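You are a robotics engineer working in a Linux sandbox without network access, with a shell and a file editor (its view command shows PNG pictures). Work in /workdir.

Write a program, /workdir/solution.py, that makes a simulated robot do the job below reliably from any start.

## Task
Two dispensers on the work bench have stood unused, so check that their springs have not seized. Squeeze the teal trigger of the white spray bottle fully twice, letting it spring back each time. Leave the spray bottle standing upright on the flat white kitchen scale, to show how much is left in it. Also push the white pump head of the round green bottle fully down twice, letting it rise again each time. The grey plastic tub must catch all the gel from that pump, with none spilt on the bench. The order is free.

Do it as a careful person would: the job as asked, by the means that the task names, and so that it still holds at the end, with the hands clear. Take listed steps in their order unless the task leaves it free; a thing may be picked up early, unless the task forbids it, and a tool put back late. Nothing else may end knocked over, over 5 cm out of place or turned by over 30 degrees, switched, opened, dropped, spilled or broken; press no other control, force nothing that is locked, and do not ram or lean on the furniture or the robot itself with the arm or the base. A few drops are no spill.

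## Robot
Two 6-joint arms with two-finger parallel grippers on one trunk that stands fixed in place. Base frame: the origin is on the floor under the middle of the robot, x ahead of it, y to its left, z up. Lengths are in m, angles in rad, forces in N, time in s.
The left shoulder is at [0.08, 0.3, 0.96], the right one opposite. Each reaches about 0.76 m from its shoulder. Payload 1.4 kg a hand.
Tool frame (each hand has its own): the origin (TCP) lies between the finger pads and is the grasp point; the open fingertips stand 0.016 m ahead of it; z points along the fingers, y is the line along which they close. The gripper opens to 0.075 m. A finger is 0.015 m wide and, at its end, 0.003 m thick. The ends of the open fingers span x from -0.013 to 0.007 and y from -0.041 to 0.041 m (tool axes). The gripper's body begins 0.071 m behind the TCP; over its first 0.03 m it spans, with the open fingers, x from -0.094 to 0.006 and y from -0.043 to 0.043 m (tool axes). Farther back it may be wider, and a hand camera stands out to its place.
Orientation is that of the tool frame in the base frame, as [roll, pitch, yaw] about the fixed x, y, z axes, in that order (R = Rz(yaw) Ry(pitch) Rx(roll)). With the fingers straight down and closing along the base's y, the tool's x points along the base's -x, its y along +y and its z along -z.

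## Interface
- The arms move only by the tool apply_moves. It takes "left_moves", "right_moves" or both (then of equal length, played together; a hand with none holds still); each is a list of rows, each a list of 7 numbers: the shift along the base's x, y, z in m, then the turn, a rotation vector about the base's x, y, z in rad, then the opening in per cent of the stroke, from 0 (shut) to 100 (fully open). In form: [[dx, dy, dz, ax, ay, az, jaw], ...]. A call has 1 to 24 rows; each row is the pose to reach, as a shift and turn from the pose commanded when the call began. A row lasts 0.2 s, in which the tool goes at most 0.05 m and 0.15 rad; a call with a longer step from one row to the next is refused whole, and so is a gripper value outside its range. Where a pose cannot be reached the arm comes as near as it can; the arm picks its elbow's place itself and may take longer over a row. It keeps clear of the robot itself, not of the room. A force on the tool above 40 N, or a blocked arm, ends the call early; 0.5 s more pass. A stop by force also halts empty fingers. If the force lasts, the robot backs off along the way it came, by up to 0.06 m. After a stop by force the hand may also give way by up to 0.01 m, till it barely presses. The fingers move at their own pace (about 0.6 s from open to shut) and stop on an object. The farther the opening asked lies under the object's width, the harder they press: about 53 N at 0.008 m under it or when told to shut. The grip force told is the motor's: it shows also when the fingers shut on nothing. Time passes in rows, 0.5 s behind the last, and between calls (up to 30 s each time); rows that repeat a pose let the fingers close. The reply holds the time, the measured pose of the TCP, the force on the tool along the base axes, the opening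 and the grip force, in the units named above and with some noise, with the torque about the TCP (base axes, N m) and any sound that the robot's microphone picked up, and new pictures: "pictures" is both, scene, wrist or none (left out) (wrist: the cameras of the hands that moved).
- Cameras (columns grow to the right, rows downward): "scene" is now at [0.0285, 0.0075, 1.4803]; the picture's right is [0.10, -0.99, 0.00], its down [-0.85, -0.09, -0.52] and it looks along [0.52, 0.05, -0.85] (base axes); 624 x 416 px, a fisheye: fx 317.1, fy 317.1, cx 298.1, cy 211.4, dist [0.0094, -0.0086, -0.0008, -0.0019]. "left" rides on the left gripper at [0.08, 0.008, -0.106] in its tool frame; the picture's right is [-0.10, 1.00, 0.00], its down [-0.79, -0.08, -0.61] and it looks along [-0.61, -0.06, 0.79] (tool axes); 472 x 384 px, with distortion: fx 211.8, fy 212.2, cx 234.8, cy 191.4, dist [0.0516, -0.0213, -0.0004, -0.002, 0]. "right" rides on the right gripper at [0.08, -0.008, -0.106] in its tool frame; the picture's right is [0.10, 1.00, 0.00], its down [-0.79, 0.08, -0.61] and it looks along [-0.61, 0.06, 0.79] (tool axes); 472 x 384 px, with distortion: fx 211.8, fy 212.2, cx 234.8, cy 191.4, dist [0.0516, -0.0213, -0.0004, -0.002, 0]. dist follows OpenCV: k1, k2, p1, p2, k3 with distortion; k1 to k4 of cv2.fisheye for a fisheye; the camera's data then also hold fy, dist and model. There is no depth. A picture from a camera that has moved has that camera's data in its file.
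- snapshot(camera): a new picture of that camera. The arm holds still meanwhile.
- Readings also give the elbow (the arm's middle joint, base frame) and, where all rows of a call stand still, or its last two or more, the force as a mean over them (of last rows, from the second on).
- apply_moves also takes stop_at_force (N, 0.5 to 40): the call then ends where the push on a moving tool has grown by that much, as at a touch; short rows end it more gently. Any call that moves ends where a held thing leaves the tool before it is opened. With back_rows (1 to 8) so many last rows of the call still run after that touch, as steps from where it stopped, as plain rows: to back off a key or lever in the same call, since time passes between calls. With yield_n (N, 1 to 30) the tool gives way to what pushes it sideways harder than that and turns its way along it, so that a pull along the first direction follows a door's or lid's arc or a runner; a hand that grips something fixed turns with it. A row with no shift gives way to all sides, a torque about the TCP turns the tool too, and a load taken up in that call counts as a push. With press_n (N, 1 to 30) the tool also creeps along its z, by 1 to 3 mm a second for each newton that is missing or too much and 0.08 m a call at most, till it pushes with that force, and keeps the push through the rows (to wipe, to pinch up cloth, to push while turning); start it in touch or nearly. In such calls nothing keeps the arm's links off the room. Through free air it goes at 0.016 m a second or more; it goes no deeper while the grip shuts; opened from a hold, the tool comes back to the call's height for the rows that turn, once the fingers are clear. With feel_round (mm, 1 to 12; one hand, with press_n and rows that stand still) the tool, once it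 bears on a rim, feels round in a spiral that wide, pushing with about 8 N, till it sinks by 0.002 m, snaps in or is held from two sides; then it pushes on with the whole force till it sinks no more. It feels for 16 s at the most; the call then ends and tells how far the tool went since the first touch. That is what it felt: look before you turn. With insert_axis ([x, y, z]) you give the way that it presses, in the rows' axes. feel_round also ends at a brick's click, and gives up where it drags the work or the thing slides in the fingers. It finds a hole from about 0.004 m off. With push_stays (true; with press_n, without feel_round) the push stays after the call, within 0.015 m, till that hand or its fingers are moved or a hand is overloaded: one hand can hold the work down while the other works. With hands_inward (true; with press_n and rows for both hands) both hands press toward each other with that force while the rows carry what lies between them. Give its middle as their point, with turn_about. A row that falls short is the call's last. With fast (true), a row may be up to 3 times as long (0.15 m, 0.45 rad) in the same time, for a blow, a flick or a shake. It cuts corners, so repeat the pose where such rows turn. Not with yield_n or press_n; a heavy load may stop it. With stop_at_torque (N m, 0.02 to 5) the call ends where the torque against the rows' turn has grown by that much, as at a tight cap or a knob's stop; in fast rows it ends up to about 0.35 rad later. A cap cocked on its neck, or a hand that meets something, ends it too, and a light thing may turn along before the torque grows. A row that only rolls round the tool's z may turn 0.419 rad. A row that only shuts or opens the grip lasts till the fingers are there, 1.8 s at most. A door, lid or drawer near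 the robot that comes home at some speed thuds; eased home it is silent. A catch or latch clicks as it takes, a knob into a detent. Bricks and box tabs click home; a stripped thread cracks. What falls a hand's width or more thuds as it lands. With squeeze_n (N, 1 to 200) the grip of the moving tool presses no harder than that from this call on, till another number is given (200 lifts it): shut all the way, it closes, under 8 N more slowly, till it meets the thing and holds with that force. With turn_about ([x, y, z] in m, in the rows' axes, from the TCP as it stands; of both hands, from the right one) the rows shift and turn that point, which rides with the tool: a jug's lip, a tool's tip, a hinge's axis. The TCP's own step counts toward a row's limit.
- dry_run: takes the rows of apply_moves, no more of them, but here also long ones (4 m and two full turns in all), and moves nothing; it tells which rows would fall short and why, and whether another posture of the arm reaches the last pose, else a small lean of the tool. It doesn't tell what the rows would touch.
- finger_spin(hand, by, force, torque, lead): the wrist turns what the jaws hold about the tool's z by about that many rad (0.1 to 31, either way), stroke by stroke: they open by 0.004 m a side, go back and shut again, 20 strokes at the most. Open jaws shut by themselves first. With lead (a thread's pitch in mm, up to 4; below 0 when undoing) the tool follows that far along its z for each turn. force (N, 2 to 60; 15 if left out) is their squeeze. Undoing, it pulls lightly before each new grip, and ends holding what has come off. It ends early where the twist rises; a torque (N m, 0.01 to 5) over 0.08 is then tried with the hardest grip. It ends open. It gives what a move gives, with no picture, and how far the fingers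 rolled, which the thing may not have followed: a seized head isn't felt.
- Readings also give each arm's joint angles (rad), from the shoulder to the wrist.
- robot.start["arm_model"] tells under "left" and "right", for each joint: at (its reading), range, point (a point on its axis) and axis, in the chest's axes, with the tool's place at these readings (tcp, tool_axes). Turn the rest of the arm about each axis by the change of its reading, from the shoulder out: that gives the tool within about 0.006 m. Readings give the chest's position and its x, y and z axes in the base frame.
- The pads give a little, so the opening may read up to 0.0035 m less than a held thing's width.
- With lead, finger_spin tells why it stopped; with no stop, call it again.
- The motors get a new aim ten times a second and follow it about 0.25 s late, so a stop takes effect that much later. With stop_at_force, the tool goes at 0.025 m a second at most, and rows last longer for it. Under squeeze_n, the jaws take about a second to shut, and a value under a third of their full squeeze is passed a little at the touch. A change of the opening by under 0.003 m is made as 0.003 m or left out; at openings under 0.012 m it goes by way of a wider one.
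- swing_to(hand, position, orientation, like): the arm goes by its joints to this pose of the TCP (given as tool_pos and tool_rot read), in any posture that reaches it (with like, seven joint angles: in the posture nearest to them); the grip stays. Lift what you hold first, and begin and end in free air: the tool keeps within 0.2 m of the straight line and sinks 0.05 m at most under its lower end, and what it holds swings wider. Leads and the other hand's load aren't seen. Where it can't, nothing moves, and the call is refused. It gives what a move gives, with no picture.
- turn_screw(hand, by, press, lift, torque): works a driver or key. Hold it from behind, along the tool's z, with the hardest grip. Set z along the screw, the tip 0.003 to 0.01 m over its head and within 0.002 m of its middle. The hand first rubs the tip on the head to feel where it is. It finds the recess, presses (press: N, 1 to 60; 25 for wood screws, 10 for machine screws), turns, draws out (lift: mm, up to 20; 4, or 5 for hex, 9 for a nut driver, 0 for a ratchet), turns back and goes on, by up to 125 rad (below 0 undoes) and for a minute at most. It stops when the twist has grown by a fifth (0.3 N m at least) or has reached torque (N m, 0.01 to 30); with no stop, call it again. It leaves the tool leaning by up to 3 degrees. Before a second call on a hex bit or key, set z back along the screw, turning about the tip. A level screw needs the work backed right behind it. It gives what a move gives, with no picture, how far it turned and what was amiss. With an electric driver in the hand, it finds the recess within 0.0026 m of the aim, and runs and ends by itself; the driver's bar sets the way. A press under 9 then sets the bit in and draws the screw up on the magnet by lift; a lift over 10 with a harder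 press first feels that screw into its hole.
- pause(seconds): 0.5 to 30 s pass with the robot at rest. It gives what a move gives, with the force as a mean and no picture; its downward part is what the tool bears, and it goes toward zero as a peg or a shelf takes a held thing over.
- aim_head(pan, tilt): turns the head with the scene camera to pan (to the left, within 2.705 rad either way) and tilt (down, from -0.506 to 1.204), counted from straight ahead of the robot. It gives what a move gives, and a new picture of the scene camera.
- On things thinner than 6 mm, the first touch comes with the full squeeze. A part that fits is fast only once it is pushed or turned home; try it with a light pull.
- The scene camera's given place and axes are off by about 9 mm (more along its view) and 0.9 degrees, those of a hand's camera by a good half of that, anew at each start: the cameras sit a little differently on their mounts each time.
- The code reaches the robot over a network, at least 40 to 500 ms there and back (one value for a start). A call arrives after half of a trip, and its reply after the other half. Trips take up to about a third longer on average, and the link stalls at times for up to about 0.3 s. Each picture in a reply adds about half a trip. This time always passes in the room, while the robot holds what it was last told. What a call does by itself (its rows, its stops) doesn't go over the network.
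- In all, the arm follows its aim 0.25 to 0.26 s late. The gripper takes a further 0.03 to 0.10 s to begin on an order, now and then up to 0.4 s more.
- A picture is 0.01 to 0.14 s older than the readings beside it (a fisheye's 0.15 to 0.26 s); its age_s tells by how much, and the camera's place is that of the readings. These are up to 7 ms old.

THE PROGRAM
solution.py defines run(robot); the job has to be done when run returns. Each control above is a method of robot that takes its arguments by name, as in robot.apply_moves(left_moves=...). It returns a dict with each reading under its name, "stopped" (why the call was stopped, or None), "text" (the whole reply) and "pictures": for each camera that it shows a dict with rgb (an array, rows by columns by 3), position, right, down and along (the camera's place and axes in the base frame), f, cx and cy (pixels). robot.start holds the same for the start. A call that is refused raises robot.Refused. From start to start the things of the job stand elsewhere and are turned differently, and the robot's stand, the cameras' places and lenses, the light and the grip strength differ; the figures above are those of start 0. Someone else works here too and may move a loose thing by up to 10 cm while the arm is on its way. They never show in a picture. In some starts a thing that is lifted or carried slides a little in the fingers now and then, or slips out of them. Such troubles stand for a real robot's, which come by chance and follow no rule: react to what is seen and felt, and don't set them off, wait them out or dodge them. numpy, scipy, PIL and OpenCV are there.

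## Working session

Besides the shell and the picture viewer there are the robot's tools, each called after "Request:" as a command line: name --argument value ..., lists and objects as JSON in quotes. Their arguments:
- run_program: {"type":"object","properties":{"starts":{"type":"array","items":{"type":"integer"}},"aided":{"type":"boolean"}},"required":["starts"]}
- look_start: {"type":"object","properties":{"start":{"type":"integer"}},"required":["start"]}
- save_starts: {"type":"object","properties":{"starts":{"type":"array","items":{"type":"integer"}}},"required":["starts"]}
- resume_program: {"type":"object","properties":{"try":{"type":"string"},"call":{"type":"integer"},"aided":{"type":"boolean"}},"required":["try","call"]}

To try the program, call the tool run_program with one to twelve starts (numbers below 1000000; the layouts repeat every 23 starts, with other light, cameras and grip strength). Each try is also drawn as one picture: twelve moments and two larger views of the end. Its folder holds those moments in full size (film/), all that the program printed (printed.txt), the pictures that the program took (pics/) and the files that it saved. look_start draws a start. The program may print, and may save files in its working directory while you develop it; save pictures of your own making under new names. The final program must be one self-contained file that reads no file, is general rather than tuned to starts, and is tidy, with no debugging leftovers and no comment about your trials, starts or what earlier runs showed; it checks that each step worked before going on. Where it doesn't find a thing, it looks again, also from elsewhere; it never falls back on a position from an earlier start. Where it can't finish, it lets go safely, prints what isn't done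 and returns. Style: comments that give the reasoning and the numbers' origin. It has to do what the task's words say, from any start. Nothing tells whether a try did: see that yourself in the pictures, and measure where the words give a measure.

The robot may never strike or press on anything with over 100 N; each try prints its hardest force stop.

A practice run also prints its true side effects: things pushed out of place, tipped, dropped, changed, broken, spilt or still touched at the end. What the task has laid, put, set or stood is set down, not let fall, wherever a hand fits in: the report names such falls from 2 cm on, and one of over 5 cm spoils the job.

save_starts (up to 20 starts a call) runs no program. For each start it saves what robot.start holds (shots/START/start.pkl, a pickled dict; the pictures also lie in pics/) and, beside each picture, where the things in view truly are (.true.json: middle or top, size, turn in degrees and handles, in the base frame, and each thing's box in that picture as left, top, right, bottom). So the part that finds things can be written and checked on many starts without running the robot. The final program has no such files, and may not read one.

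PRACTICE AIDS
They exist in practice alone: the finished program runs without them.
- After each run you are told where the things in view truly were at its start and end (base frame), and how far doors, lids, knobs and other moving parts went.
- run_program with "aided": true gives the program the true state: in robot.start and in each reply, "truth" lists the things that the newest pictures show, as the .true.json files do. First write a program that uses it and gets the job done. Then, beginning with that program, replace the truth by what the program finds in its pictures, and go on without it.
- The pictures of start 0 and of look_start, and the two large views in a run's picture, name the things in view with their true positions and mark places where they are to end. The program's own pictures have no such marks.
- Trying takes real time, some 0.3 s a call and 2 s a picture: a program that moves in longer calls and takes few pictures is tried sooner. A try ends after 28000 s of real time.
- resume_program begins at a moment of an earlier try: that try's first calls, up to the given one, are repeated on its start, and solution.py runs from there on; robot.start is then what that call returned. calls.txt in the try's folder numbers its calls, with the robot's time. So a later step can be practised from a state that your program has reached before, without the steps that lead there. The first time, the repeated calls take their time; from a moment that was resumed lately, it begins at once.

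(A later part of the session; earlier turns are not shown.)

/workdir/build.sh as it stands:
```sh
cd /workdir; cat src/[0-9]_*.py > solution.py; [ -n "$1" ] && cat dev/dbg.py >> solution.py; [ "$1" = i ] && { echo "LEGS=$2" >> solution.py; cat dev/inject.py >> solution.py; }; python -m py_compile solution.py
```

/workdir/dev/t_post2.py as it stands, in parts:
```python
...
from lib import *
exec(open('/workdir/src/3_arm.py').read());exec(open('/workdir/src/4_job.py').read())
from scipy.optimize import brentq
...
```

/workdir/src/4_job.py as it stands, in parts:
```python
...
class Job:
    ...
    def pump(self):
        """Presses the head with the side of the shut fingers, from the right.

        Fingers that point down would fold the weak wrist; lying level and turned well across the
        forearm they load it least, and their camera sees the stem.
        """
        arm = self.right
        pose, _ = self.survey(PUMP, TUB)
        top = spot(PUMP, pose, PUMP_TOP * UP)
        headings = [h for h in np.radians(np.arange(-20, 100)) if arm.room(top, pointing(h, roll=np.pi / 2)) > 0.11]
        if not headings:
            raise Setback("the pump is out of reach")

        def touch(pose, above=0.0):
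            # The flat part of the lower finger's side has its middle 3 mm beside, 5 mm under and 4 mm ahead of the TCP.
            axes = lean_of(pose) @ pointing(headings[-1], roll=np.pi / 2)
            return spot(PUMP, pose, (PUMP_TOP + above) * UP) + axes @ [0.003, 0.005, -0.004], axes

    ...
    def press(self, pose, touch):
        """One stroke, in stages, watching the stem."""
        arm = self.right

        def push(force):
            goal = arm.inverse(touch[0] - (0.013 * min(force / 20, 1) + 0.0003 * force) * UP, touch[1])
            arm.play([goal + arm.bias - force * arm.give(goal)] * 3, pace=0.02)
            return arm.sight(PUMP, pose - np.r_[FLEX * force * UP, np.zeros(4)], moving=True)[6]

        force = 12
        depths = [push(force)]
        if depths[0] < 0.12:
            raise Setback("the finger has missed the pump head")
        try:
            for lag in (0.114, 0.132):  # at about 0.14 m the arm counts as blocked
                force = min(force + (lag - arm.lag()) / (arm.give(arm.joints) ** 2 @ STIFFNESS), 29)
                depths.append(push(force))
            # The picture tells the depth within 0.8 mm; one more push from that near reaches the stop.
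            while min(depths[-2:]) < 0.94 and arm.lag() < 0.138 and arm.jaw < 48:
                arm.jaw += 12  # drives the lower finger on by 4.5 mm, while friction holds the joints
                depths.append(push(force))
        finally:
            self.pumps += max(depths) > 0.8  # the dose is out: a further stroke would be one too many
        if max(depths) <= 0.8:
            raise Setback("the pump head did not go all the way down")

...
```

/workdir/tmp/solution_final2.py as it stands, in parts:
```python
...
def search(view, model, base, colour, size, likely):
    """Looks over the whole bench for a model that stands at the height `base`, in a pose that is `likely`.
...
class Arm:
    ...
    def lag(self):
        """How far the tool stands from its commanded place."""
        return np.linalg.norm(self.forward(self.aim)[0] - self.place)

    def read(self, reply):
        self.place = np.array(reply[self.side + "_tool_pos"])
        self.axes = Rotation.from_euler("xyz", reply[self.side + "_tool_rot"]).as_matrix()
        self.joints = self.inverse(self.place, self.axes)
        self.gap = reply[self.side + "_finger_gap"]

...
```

Request:
run_program --starts '[471,1,19,57,96,69,231,85]' --aided true

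```text
start 471: the program ran to its end; ended at 95 s after 56 calls; force stops 0; side effects: none; picture: runs/048_start471/film.png
truly, at the start (base frame, m): spray bottle trigger middle [0.485, 0.066, 1.085], turned to -0.0 degrees (shut 0.0, open 20.0); spray bottle middle [0.483, 0.103, 0.995], turned 92.0 degrees; kitchen scale pan top [0.598, 0.26, 0.878], turned -90.0 degrees; stain gel pump middle [0.642, -0.15, 1.038], slid to -0.0 (shut 0.0, open 0.013); kitchen scale middle [0.58, 0.26, 0.869], turned -90.0 degrees; drip tub middle [0.62, -0.2, 0.91], turned 90.0 degrees; stain gel pump bottle middle [0.62, -0.15, 0.934], turned 90.0 degrees; sponge middle [0.75, 0.32, 0.876]; face cloth middle [0.58, 0.679, 0.863], its own corners [[0.671, 0.572, 0.863], [0.688, 0.768, 0.863], [0.492, 0.783, 0.863], [0.472, 0.59, 0.864]], 100% lying open
truly, at the end (base frame, m): spray bottle trigger middle [0.485, 0.066, 1.085], turned to -0.0 degrees (shut 0.0, open 20.0); spray bottle middle [0.483, 0.103, 0.995], turned 92.0 degrees; kitchen scale pan top [0.598, 0.26, 0.878], turned -90.0 degrees; stain gel pump middle [0.642, -0.15, 1.038], slid to -0.0 (shut 0.0, open 0.013); kitchen scale tare button middle [0.494, 0.205, 0.879], slid to -0.0 (shut 0.0, open 0.002); kitchen scale middle [0.58, 0.26, 0.869], turned -90.0 degrees; stain gel pump bottle middle [0.62, -0.15, 0.934], turned 90.0 degrees; drip tub middle [0.62, -0.2, 0.91], turned 90.0 degrees
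truly, parts that move: spray bottle trigger turns from 0 (shut) to 20 (open) degrees: -0 at the start, -0 to -0 on the way, -0 at the end; stain gel pump slides from 0 (shut) to 13 (open) mm: -0 at the start, -0 to 13 on the way, -0 at the end; kitchen scale tare button slides from 0 (shut) to 2 (open) mm: -0 at the start, -0 to -0 on the way, -0 at the end; bobble remover switch turns from 0 (shut) to 50 (open) degrees: -0 at the start, -0 to -0 on the way, -0 at the end
setback: the right arm was stopped: stopped in row 3 (right hand): the arm was blocked (hand on something outside); the commanded pose is now the measured one
pumps 2

start 1: the program ran to its end; ended at 74 s after 56 calls; force stops 0; side effects: none; picture: runs/048_start1/film.png
truly, at the start (base frame, m): spray bottle middle [0.511, 0.033, 0.995], turned 171.0 degrees; kitchen scale pan top [0.598, 0.26, 0.878], turned -90.0 degrees; stain gel pump middle [0.642, -0.15, 1.038], slid to -0.0 (shut 0.0, open 0.013); kitchen scale middle [0.58, 0.26, 0.869], turned -90.0 degrees; drip tub middle [0.62, -0.2, 0.91], turned 90.0 degrees; stain gel pump bottle middle [0.62, -0.15, 0.934], turned 90.0 degrees; sponge middle [0.75, 0.32, 0.876]; soap end middle [0.78, 0.13, 0.867], turned 60.0 degrees; face cloth middle [0.58, 0.679, 0.863], its own corners [[0.671, 0.572, 0.863], [0.688, 0.768, 0.863], [0.492, 0.783, 0.863], [0.472, 0.59, 0.864]], 100% lying open
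truly, at the end (base frame, m): spray bottle trigger middle [0.548, 0.027, 1.085], turned to -0.0 degrees (shut 0.0, open 20.0); spray bottle middle [0.511, 0.033, 0.995], turned 171.0 degrees; kitchen scale pan top [0.598, 0.26, 0.878], turned -90.0 degrees; stain gel pump middle [0.641, -0.151, 1.038], slid to -0.0 (shut 0.0, open 0.013); kitchen scale tare button middle [0.494, 0.205, 0.879], slid to -0.0 (shut 0.0, open 0.002); kitchen scale middle [0.58, 0.26, 0.869], turned -90.0 degrees; stain gel pump bottle middle [0.619, -0.151, 0.934], turned 89.0 degrees; drip tub middle [0.62, -0.2, 0.91], turned 90.0 degrees
truly, parts that move: stain gel pump slides from 0 (shut) to 13 (open) mm: -0 at the start, -0 to 13 on the way, -0 at the end; spray bottle trigger turns from 0 (shut) to 20 (open) degrees: -0 at the start, -0 to -0 on the way, -0 at the end; kitchen scale tare button slides from 0 (shut) to 2 (open) mm: -0 at the start, -0 to -0 on the way, -0 at the end; bobble remover switch turns from 0 (shut) to 50 (open) degrees: -0 at the start, -0 to -0 on the way, -0 at the end
pumps 2

start 19: the program ran to its end; ended at 76 s after 54 calls; force stops 0; side effects: none; picture: runs/048_start19/film.png
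truly, at the start (base frame, m): spray bottle trigger middle [0.635, 0.103, 1.085], turned to -0.0 degrees (shut 0.0, open 20.0); spray bottle middle [0.612, 0.131, 0.995], turned 129.0 degrees; stain gel pump middle [0.592, -0.1, 1.038], slid to -0.0 (shut 0.0, open 0.013); kitchen scale tare button middle [0.444, 0.255, 0.879], slid to -0.0 (shut 0.0, open 0.002); kitchen scale middle [0.53, 0.31, 0.869], turned -90.0 degrees; drip tub middle [0.57, -0.15, 0.91], turned 90.0 degrees; sponge middle [0.7, 0.37, 0.876]; stain gel pump bottle middle [0.57, -0.1, 0.934], turned 90.0 degrees; docket pad middle [0.72, -0.37, 0.864], turned -90.0 degrees; enamel bowl middle [0.82, 0.28, 0.888], turned 90.0 degrees; dosing cup middle [0.82, 0.45, 0.898], turned -90.0 degrees
truly, at the end (base frame, m): spray bottle trigger middle [0.635, 0.103, 1.085], turned to -0.0 degrees (shut 0.0, open 20.0); spray bottle middle [0.612, 0.131, 0.995], turned 129.0 degrees; kitchen scale pan top [0.548, 0.31, 0.878], turned -90.0 degrees; stain gel pump middle [0.592, -0.1, 1.038], slid to -0.0 (shut 0.0, open 0.013); kitchen scale tare button middle [0.444, 0.255, 0.879], slid to -0.0 (shut 0.0, open 0.002); kitchen scale middle [0.53, 0.31, 0.869], turned -90.0 degrees; drip tub middle [0.57, -0.15, 0.91], turned 90.0 degrees; stain gel pump bottle middle [0.57, -0.1, 0.934], turned 90.0 degrees; sponge middle [0.7, 0.37, 0.876]
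truly, parts that move: spray bottle trigger turns from 0 (shut) to 20 (open) degrees: -0 at the start, -0 to -0 on the way, -0 at the end; stain gel pump slides from 0 (shut) to 13 (open) mm: -0 at the start, -0 to 13 on the way, -0 at the end; kitchen scale tare button slides from 0 (shut) to 2 (open) mm: -0 at the start, -0 to -0 on the way, -0 at the end; bobble remover switch turns from 0 (shut) to 50 (open) degrees: -0 at the start, -0 to -0 on the way, -0 at the end
pumps 2

start 57: the program ran to its end; ended at 70 s after 53 calls; force stops 0; side effects: none; picture: runs/048_start57/film.png
truly, at the start (base frame, m): spray bottle trigger middle [0.485, 0.066, 1.085], turned to -0.0 degrees (shut 0.0, open 20.0); spray bottle middle [0.483, 0.103, 0.995], turned 92.0 degrees; kitchen scale pan top [0.598, 0.26, 0.878], turned -90.0 degrees; stain gel pump middle [0.642, -0.15, 1.038], slid to -0.0 (shut 0.0, open 0.013); kitchen scale middle [0.58, 0.26, 0.869], turned -90.0 degrees; drip tub middle [0.62, -0.2, 0.91], turned 90.0 degrees; stain gel pump bottle middle [0.62, -0.15, 0.934], turned 90.0 degrees; sponge middle [0.75, 0.32, 0.876]; face cloth middle [0.58, 0.679, 0.863], its own corners [[0.671, 0.572, 0.863], [0.688, 0.768, 0.863], [0.492, 0.783, 0.863], [0.472, 0.59, 0.864]], 100% lying open
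truly, at the end (base frame, m): spray bottle trigger middle [0.485, 0.066, 1.085], turned to -0.0 degrees (shut 0.0, open 20.0); spray bottle middle [0.483, 0.103, 0.995], turned 92.0 degrees; kitchen scale pan top [0.598, 0.26, 0.878], turned -90.0 degrees; stain gel pump middle [0.642, -0.15, 1.038], slid to -0.0 (shut 0.0, open 0.013); kitchen scale tare button middle [0.494, 0.205, 0.879], slid to -0.0 (shut 0.0, open 0.002); kitchen scale middle [0.58, 0.26, 0.869], turned -90.0 degrees; stain gel pump bottle middle [0.62, -0.15, 0.934], turned 90.0 degrees; drip tub middle [0.62, -0.2, 0.91], turned 90.0 degrees
truly, parts that move: spray bottle trigger turns from 0 (shut) to 20 (open) degrees: -0 at the start, -0 to -0 on the way, -0 at the end; stain gel pump slides from 0 (shut) to 13 (open) mm: -0 at the start, -0 to 13 on the way, -0 at the end; kitchen scale tare button slides from 0 (shut) to 2 (open) mm: -0 at the start, -0 to -0 on the way, -0 at the end; bobble remover switch turns from 0 (shut) to 50 (open) degrees: -0 at the start, -0 to -0 on the way, -0 at the end
pumps 2

start 96: the program ran to its end; ended at 84 s after 52 calls; force stops 0; side effects: none; picture: runs/048_start96/film.png
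truly, at the start (base frame, m): spray bottle trigger middle [0.552, 0.019, 1.085], turned to -0.0 degrees (shut 0.0, open 20.0); spray bottle middle [0.532, 0.05, 0.995], turned 123.0 degrees; kitchen scale pan top [0.598, 0.21, 0.878], turned -90.0 degrees; stain gel pump middle [0.642, -0.2, 1.038], slid to -0.0 (shut 0.0, open 0.013); kitchen scale tare button middle [0.494, 0.155, 0.879], slid to -0.0 (shut 0.0, open 0.002); kitchen scale middle [0.58, 0.21, 0.869], turned -90.0 degrees; drip tub middle [0.62, -0.25, 0.91], turned 90.0 degrees; stain gel pump bottle middle [0.62, -0.2, 0.934], turned 90.0 degrees; sponge middle [0.75, 0.27, 0.876]; face cloth middle [0.58, 0.629, 0.863], its own corners [[0.671, 0.522, 0.863], [0.688, 0.718, 0.863], [0.492, 0.733, 0.863], [0.472, 0.54, 0.864]], 100% lying open; soap end middle [0.78, 0.08, 0.867], turned 60.0 degrees
truly, at the end (base frame, m): spray bottle trigger middle [0.552, 0.019, 1.085], turned to -0.0 degrees (shut 0.0, open 20.0); spray bottle middle [0.532, 0.05, 0.995], turned 123.0 degrees; kitchen scale pan top [0.598, 0.21, 0.878], turned -90.0 degrees; stain gel pump middle [0.642, -0.2, 1.038], slid to -0.0 (shut 0.0, open 0.013); kitchen scale tare button middle [0.494, 0.155, 0.879], slid to -0.0 (shut 0.0, open 0.002); kitchen scale middle [0.58, 0.21, 0.869], turned -90.0 degrees; stain gel pump bottle middle [0.62, -0.2, 0.934], turned 90.0 degrees; drip tub middle [0.62, -0.25, 0.91], turned 90.0 degrees
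truly, parts that move: spray bottle trigger turns from 0 (shut) to 20 (open) degrees: -0 at the start, -0 to -0 on the way, -0 at the end; stain gel pump slides from 0 (shut) to 13 (open) mm: -0 at the start, -0 to 13 on the way, -0 at the end; kitchen scale tare button slides from 0 (shut) to 2 (open) mm: -0 at the start, -0 to -0 on the way, -0 at the end; bobble remover switch turns from 0 (shut) to 50 (open) degrees: -0 at the start, -0 to -0 on the way, -0 at the end
pumps 2

start 69: the program ran to its end; ended at 67 s after 55 calls; force stops 0; side effects: none; picture: runs/048_start69/film.png
truly, at the start (base frame, m): spray bottle trigger middle [0.504, 0.043, 1.085], turned to -0.0 degrees (shut 0.0, open 20.0); spray bottle middle [0.532, 0.066, 0.995], turned 39.0 degrees; kitchen scale pan top [0.548, 0.26, 0.878], turned -90.0 degrees; stain gel pump middle [0.592, -0.15, 1.038], slid to -0.0 (shut 0.0, open 0.013); kitchen scale tare button middle [0.444, 0.205, 0.879], slid to -0.0 (shut 0.0, open 0.002); kitchen scale middle [0.53, 0.26, 0.869], turned -90.0 degrees; drip tub middle [0.57, -0.2, 0.91], turned 90.0 degrees; sponge middle [0.7, 0.32, 0.876]; stain gel pump bottle middle [0.57, -0.15, 0.934], turned 90.0 degrees; soap end middle [0.73, 0.13, 0.867], turned 60.0 degrees; face cloth middle [0.53, 0.679, 0.863], its own corners [[0.621, 0.572, 0.863], [0.638, 0.768, 0.863], [0.442, 0.783, 0.863], [0.422, 0.59, 0.864]], 100% lying open; enamel bowl middle [0.82, 0.23, 0.888], turned 90.0 degrees; docket pad middle [0.72, -0.42, 0.864], turned -90.0 degrees; dosing cup middle [0.82, 0.4, 0.898], turned -90.0 degrees; soap end middle [0.76, 0.06, 0.863], turned 110.0 degrees
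truly, at the end (base frame, m): spray bottle trigger middle [0.504, 0.043, 1.085], turned to -0.0 degrees (shut 0.0, open 20.0); spray bottle middle [0.532, 0.066, 0.995], turned 39.0 degrees; kitchen scale pan top [0.548, 0.26, 0.878], turned -90.0 degrees; stain gel pump middle [0.592, -0.15, 1.038], slid to -0.0 (shut 0.0, open 0.013); kitchen scale tare button middle [0.444, 0.205, 0.879], slid to -0.0 (shut 0.0, open 0.002); kitchen scale middle [0.53, 0.26, 0.869], turned -90.0 degrees; stain gel pump bottle middle [0.57, -0.15, 0.934], turned 90.0 degrees; drip tub middle [0.57, -0.2, 0.91], turned 90.0 degrees; sponge middle [0.7, 0.32, 0.876]
truly, parts that move: spray bottle trigger turns from 0 (shut) to 20 (open) degrees: -0 at the start, -0 to -0 on the way, -0 at the end; stain gel pump slides from 0 (shut) to 13 (open) mm: -0 at the start, -0 to 13 on the way, -0 at the end; kitchen scale tare button slides from 0 (shut) to 2 (open) mm: -0 at the start, -0 to -0 on the way, -0 at the end; bobble remover switch turns from 0 (shut) to 50 (open) degrees: -0 at the start, -0 to -0 on the way, -0 at the end
pumps 2

start 231: the program ran to its end; ended at 74 s after 59 calls; force stops 0; side effects: none; picture: runs/048_start231/film.png
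truly, at the start (base frame, m): spray bottle middle [0.511, 0.033, 0.995], turned 171.0 degrees; kitchen scale pan top [0.598, 0.26, 0.878], turned -90.0 degrees; stain gel pump middle [0.642, -0.15, 1.038], slid to -0.0 (shut 0.0, open 0.013); kitchen scale middle [0.58, 0.26, 0.869], turned -90.0 degrees; drip tub middle [0.62, -0.2, 0.91], turned 90.0 degrees; stain gel pump bottle middle [0.62, -0.15, 0.934], turned 90.0 degrees; sponge middle [0.75, 0.32, 0.876]; soap end middle [0.78, 0.13, 0.867], turned 60.0 degrees; face cloth middle [0.58, 0.679, 0.863], its own corners [[0.671, 0.572, 0.863], [0.688, 0.768, 0.863], [0.492, 0.783, 0.863], [0.472, 0.59, 0.864]], 100% lying open
truly, at the end (base frame, m): spray bottle trigger middle [0.548, 0.027, 1.085], turned to -0.0 degrees (shut 0.0, open 20.0); spray bottle middle [0.511, 0.033, 0.995], turned 171.0 degrees; kitchen scale pan top [0.598, 0.26, 0.878], turned -90.0 degrees; stain gel pump middle [0.641, -0.151, 1.038], slid to -0.0 (shut 0.0, open 0.013); kitchen scale tare button middle [0.494, 0.205, 0.879], slid to -0.0 (shut 0.0, open 0.002); kitchen scale middle [0.58, 0.26, 0.869], turned -90.0 degrees; drip tub middle [0.62, -0.2, 0.91], turned 90.0 degrees; stain gel pump bottle middle [0.619, -0.151, 0.934], turned 90.0 degrees
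truly, parts that move: stain gel pump slides from 0 (shut) to 13 (open) mm: -0 at the start, -0 to 12.9 on the way, -0 at the end; spray bottle trigger turns from 0 (shut) to 20 (open) degrees: -0 at the start, -0 to -0 on the way, -0 at the end; kitchen scale tare button slides from 0 (shut) to 2 (open) mm: -0 at the start, -0 to -0 on the way, -0 at the end; bobble remover switch turns from 0 (shut) to 50 (open) degrees: -0 at the start, -0 to -0 on the way, -0 at the end
pumps 2

start 85: the program ran to its end; ended at 65 s after 43 calls; force stops 0; side effects: none; picture: runs/048_start85/film.png
truly, at the start (base frame, m): spray bottle trigger middle [0.518, 0.175, 1.085], turned to -0.0 degrees (shut 0.0, open 20.0); spray bottle middle [0.534, 0.142, 0.995], turned -64.0 degrees; kitchen scale pan top [0.498, 0.31, 0.878], turned -90.0 degrees; stain gel pump middle [0.542, -0.1, 1.038], slid to -0.0 (shut 0.0, open 0.013); kitchen scale tare button middle [0.394, 0.255, 0.879], slid to -0.0 (shut 0.0, open 0.002); drip tub middle [0.52, -0.15, 0.91], turned 90.0 degrees; kitchen scale middle [0.48, 0.31, 0.869], turned -90.0 degrees; stain gel pump bottle middle [0.52, -0.1, 0.934], turned 90.0 degrees; docket pad middle [0.67, -0.37, 0.864], turned -90.0 degrees; sponge middle [0.65, 0.37, 0.876]; knitted wool mat middle [0.828, -0.178, 0.863], its own corners [[0.919, -0.275, 0.863], [0.911, -0.078, 0.863], [0.742, -0.083, 0.863], [0.75, -0.28, 0.863]], 100% lying open; soap end middle [0.71, 0.11, 0.863], turned 110.0 degrees; bobble remover middle [0.79, -0.02, 0.914], turned -90.0 degrees
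truly, at the end (base frame, m): spray bottle trigger middle [0.518, 0.175, 1.085], turned to -0.0 degrees (shut 0.0, open 20.0); spray bottle middle [0.534, 0.142, 0.995], turned -64.0 degrees; kitchen scale pan top [0.498, 0.31, 0.878], turned -90.0 degrees; stain gel pump middle [0.542, -0.1, 1.038], slid to -0.0 (shut 0.0, open 0.013); kitchen scale tare button middle [0.394, 0.255, 0.879], slid to -0.0 (shut 0.0, open 0.002); kitchen scale middle [0.48, 0.31, 0.869], turned -90.0 degrees; drip tub middle [0.52, -0.15, 0.91], turned 90.0 degrees; stain gel pump bottle middle [0.52, -0.1, 0.934], turned 90.0 degrees; sponge middle [0.65, 0.37, 0.876]; docket pad middle [0.67, -0.37, 0.864], turned -90.0 degrees; rubber stamp middle [0.67, -0.51, 0.899], turned -90.0 degrees; soap end middle [0.68, 0.18, 0.867], turned 60.0 degrees
truly, parts that move: spray bottle trigger turns from 0 (shut) to 20 (open) degrees: -0 at the start, -0 to -0 on the way, -0 at the end; stain gel pump slides from 0 (shut) to 13 (open) mm: -0 at the start, -0 to 13 on the way, -0 at the end; kitchen scale tare button slides from 0 (shut) to 2 (open) mm: -0 at the start, -0 to -0 on the way, -0 at the end; bobble remover switch turns from 0 (shut) to 50 (open) degrees: -0 at the start, -0 to -0 on the way, -0 at the end
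pumps 2
```

```bash
cd /workdir && cp tmp/solution_final2.py solution.py; python - <<'E'
import glob,re
for f in sorted(glob.glob('runs/048*/trace.txt')):
    out=[]
    for l in open(f):
        m=re.search(r'sight pump +\[(\S+) +(\S+?) *\].*trav (\S+)/(\S+) tcp \[([^\]]*)\].*lag (\S+)',l)
        if m and float(m[6])>.04: out.append('%s/%s@%s'%(m[3],m[4],m[6][2:]));last=' '.join(m[5].split()[:2])
        elif 'SETBACK' in l: out.append('STOP')
        elif m and out and not out[-1].endswith('|'): out.append('(%s) |'%last)
    print(f[9:17],' '.join(out))
E
```

```text
start1/t 0.30/0.30@048 0.88/0.88@104 0.93/0.95@115 1.04/1.00@119 0.98/1.00@122 (-6.5 -3.8) | 0.30/0.30@046 0.87/0.88@103 0.93/0.95@112 1.01/0.95@116 0.98/1.00@119 (-5.2 -3.2) |
start19/ 0.46/0.44@064 0.82/0.82@112 0.94/0.96@126 0.99/1.00@129 (1.5 -2.3) | 0.39/0.38@056 0.82/0.83@111 0.94/0.95@126 0.98/1.00@130 0.98/1.00@133 (-2.4 -2.4) |
start231 0.33/0.33@048 0.79/0.80@104 0.88/0.89@115 0.91/0.93@119 0.95/0.98@122 0.96/0.99@126 (-6.7 -4.2) | 0.34/0.33@047 0.82/0.83@104 0.89/0.91@115 0.92/0.95@119 1.10/0.98@122 0.95/0.99@125 (-5.7 -5.1) |
start471 0.40/0.41@072 0.75/0.75@113 0.85/0.88@128 0.93/0.96@132 0.94/0.98@135 0.94/0.99@138 (-1.1 -0.5) | 0.34/0.35@062 0.74/0.75@113 0.85/0.88@128 0.93/0.95@132 0.92/0.96@136 0.96/0.99@138 STOP
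start57/ 0.55/0.56@070 0.94/0.96@114 0.97/1.00@130 0.97/1.00@134 (-0.7 -1.) | 0.43/0.45@060 0.91/0.92@113 0.97/1.00@129 0.96/1.00@135 (-2.7 -2.4) |
start69/ 0.41/0.42@054 0.89/0.92@109 0.99/1.00@116 1.00/1.00@121 (-3.7 -2.5) | 0.38/0.39@047 0.91/0.93@108 0.95/0.99@112 0.95/1.00@115 (0.1 -2.) |
start85/ 0.45/0.45@047 0.97/1.00@102 0.97/1.00@102 (0.2 -2.4) | 0.40/0.41@044 0.97/1.00@098 0.97/1.00@098 (-2.7 -2.7) |
start96/ 0.45/0.45@064 0.87/0.88@113 0.97/1.00@128 0.98/1.00@133 (-1.6 -3.5) | 0.43/0.44@060 0.89/0.91@113 0.98/1.00@129 0.98/1.00@133 (-3.1 -2.2) |
```

```bash
cd /workdir && python - <<'E'
p='src/4_job.py';s=open(p).read()
a="        headings = [h for h in np.radians(np.arange(-20, 100)) if"
assert s.count(a)==1 and s.count("arm.lag() < 0.138")==1
s=s.replace(a,"        # The last heading is the stiffest; the joint room that is kept covers the errors of the readings.\n"+a)
s=s.replace("arm.lag() < 0.138","arm.lag() < 0.137")
open(p,'w').write(s)
E
sh build.sh && cp solution.py tmp/solution_final3.py && diff solution.py tmp/solution_final2.py; grep -cE "open\(|pickle|truth|LOG|inject" solution.py
```

```text
778,779c778
<         # The last heading is the stiffest; the joint room that is kept covers the errors of the readings.
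<         headings = [h for h in np.radians(np.arange(-20, 100)) if arm.room(top, pointing(h, roll=np.pi / 2)) > 0.11]
---
>         headings = [h for h in np.radians(np.arange(-20, 100)) if arm.room(top, pointing(h, roll=np.pi / 2)) > 0.19]
822c821
<             while min(depths[-2:]) < 0.94 and arm.lag() < 0.137 and arm.jaw < 48:
---
>             while min(depths[-2:]) < 0.94 and arm.lag() < 0.138 and arm.jaw < 48:
0
```

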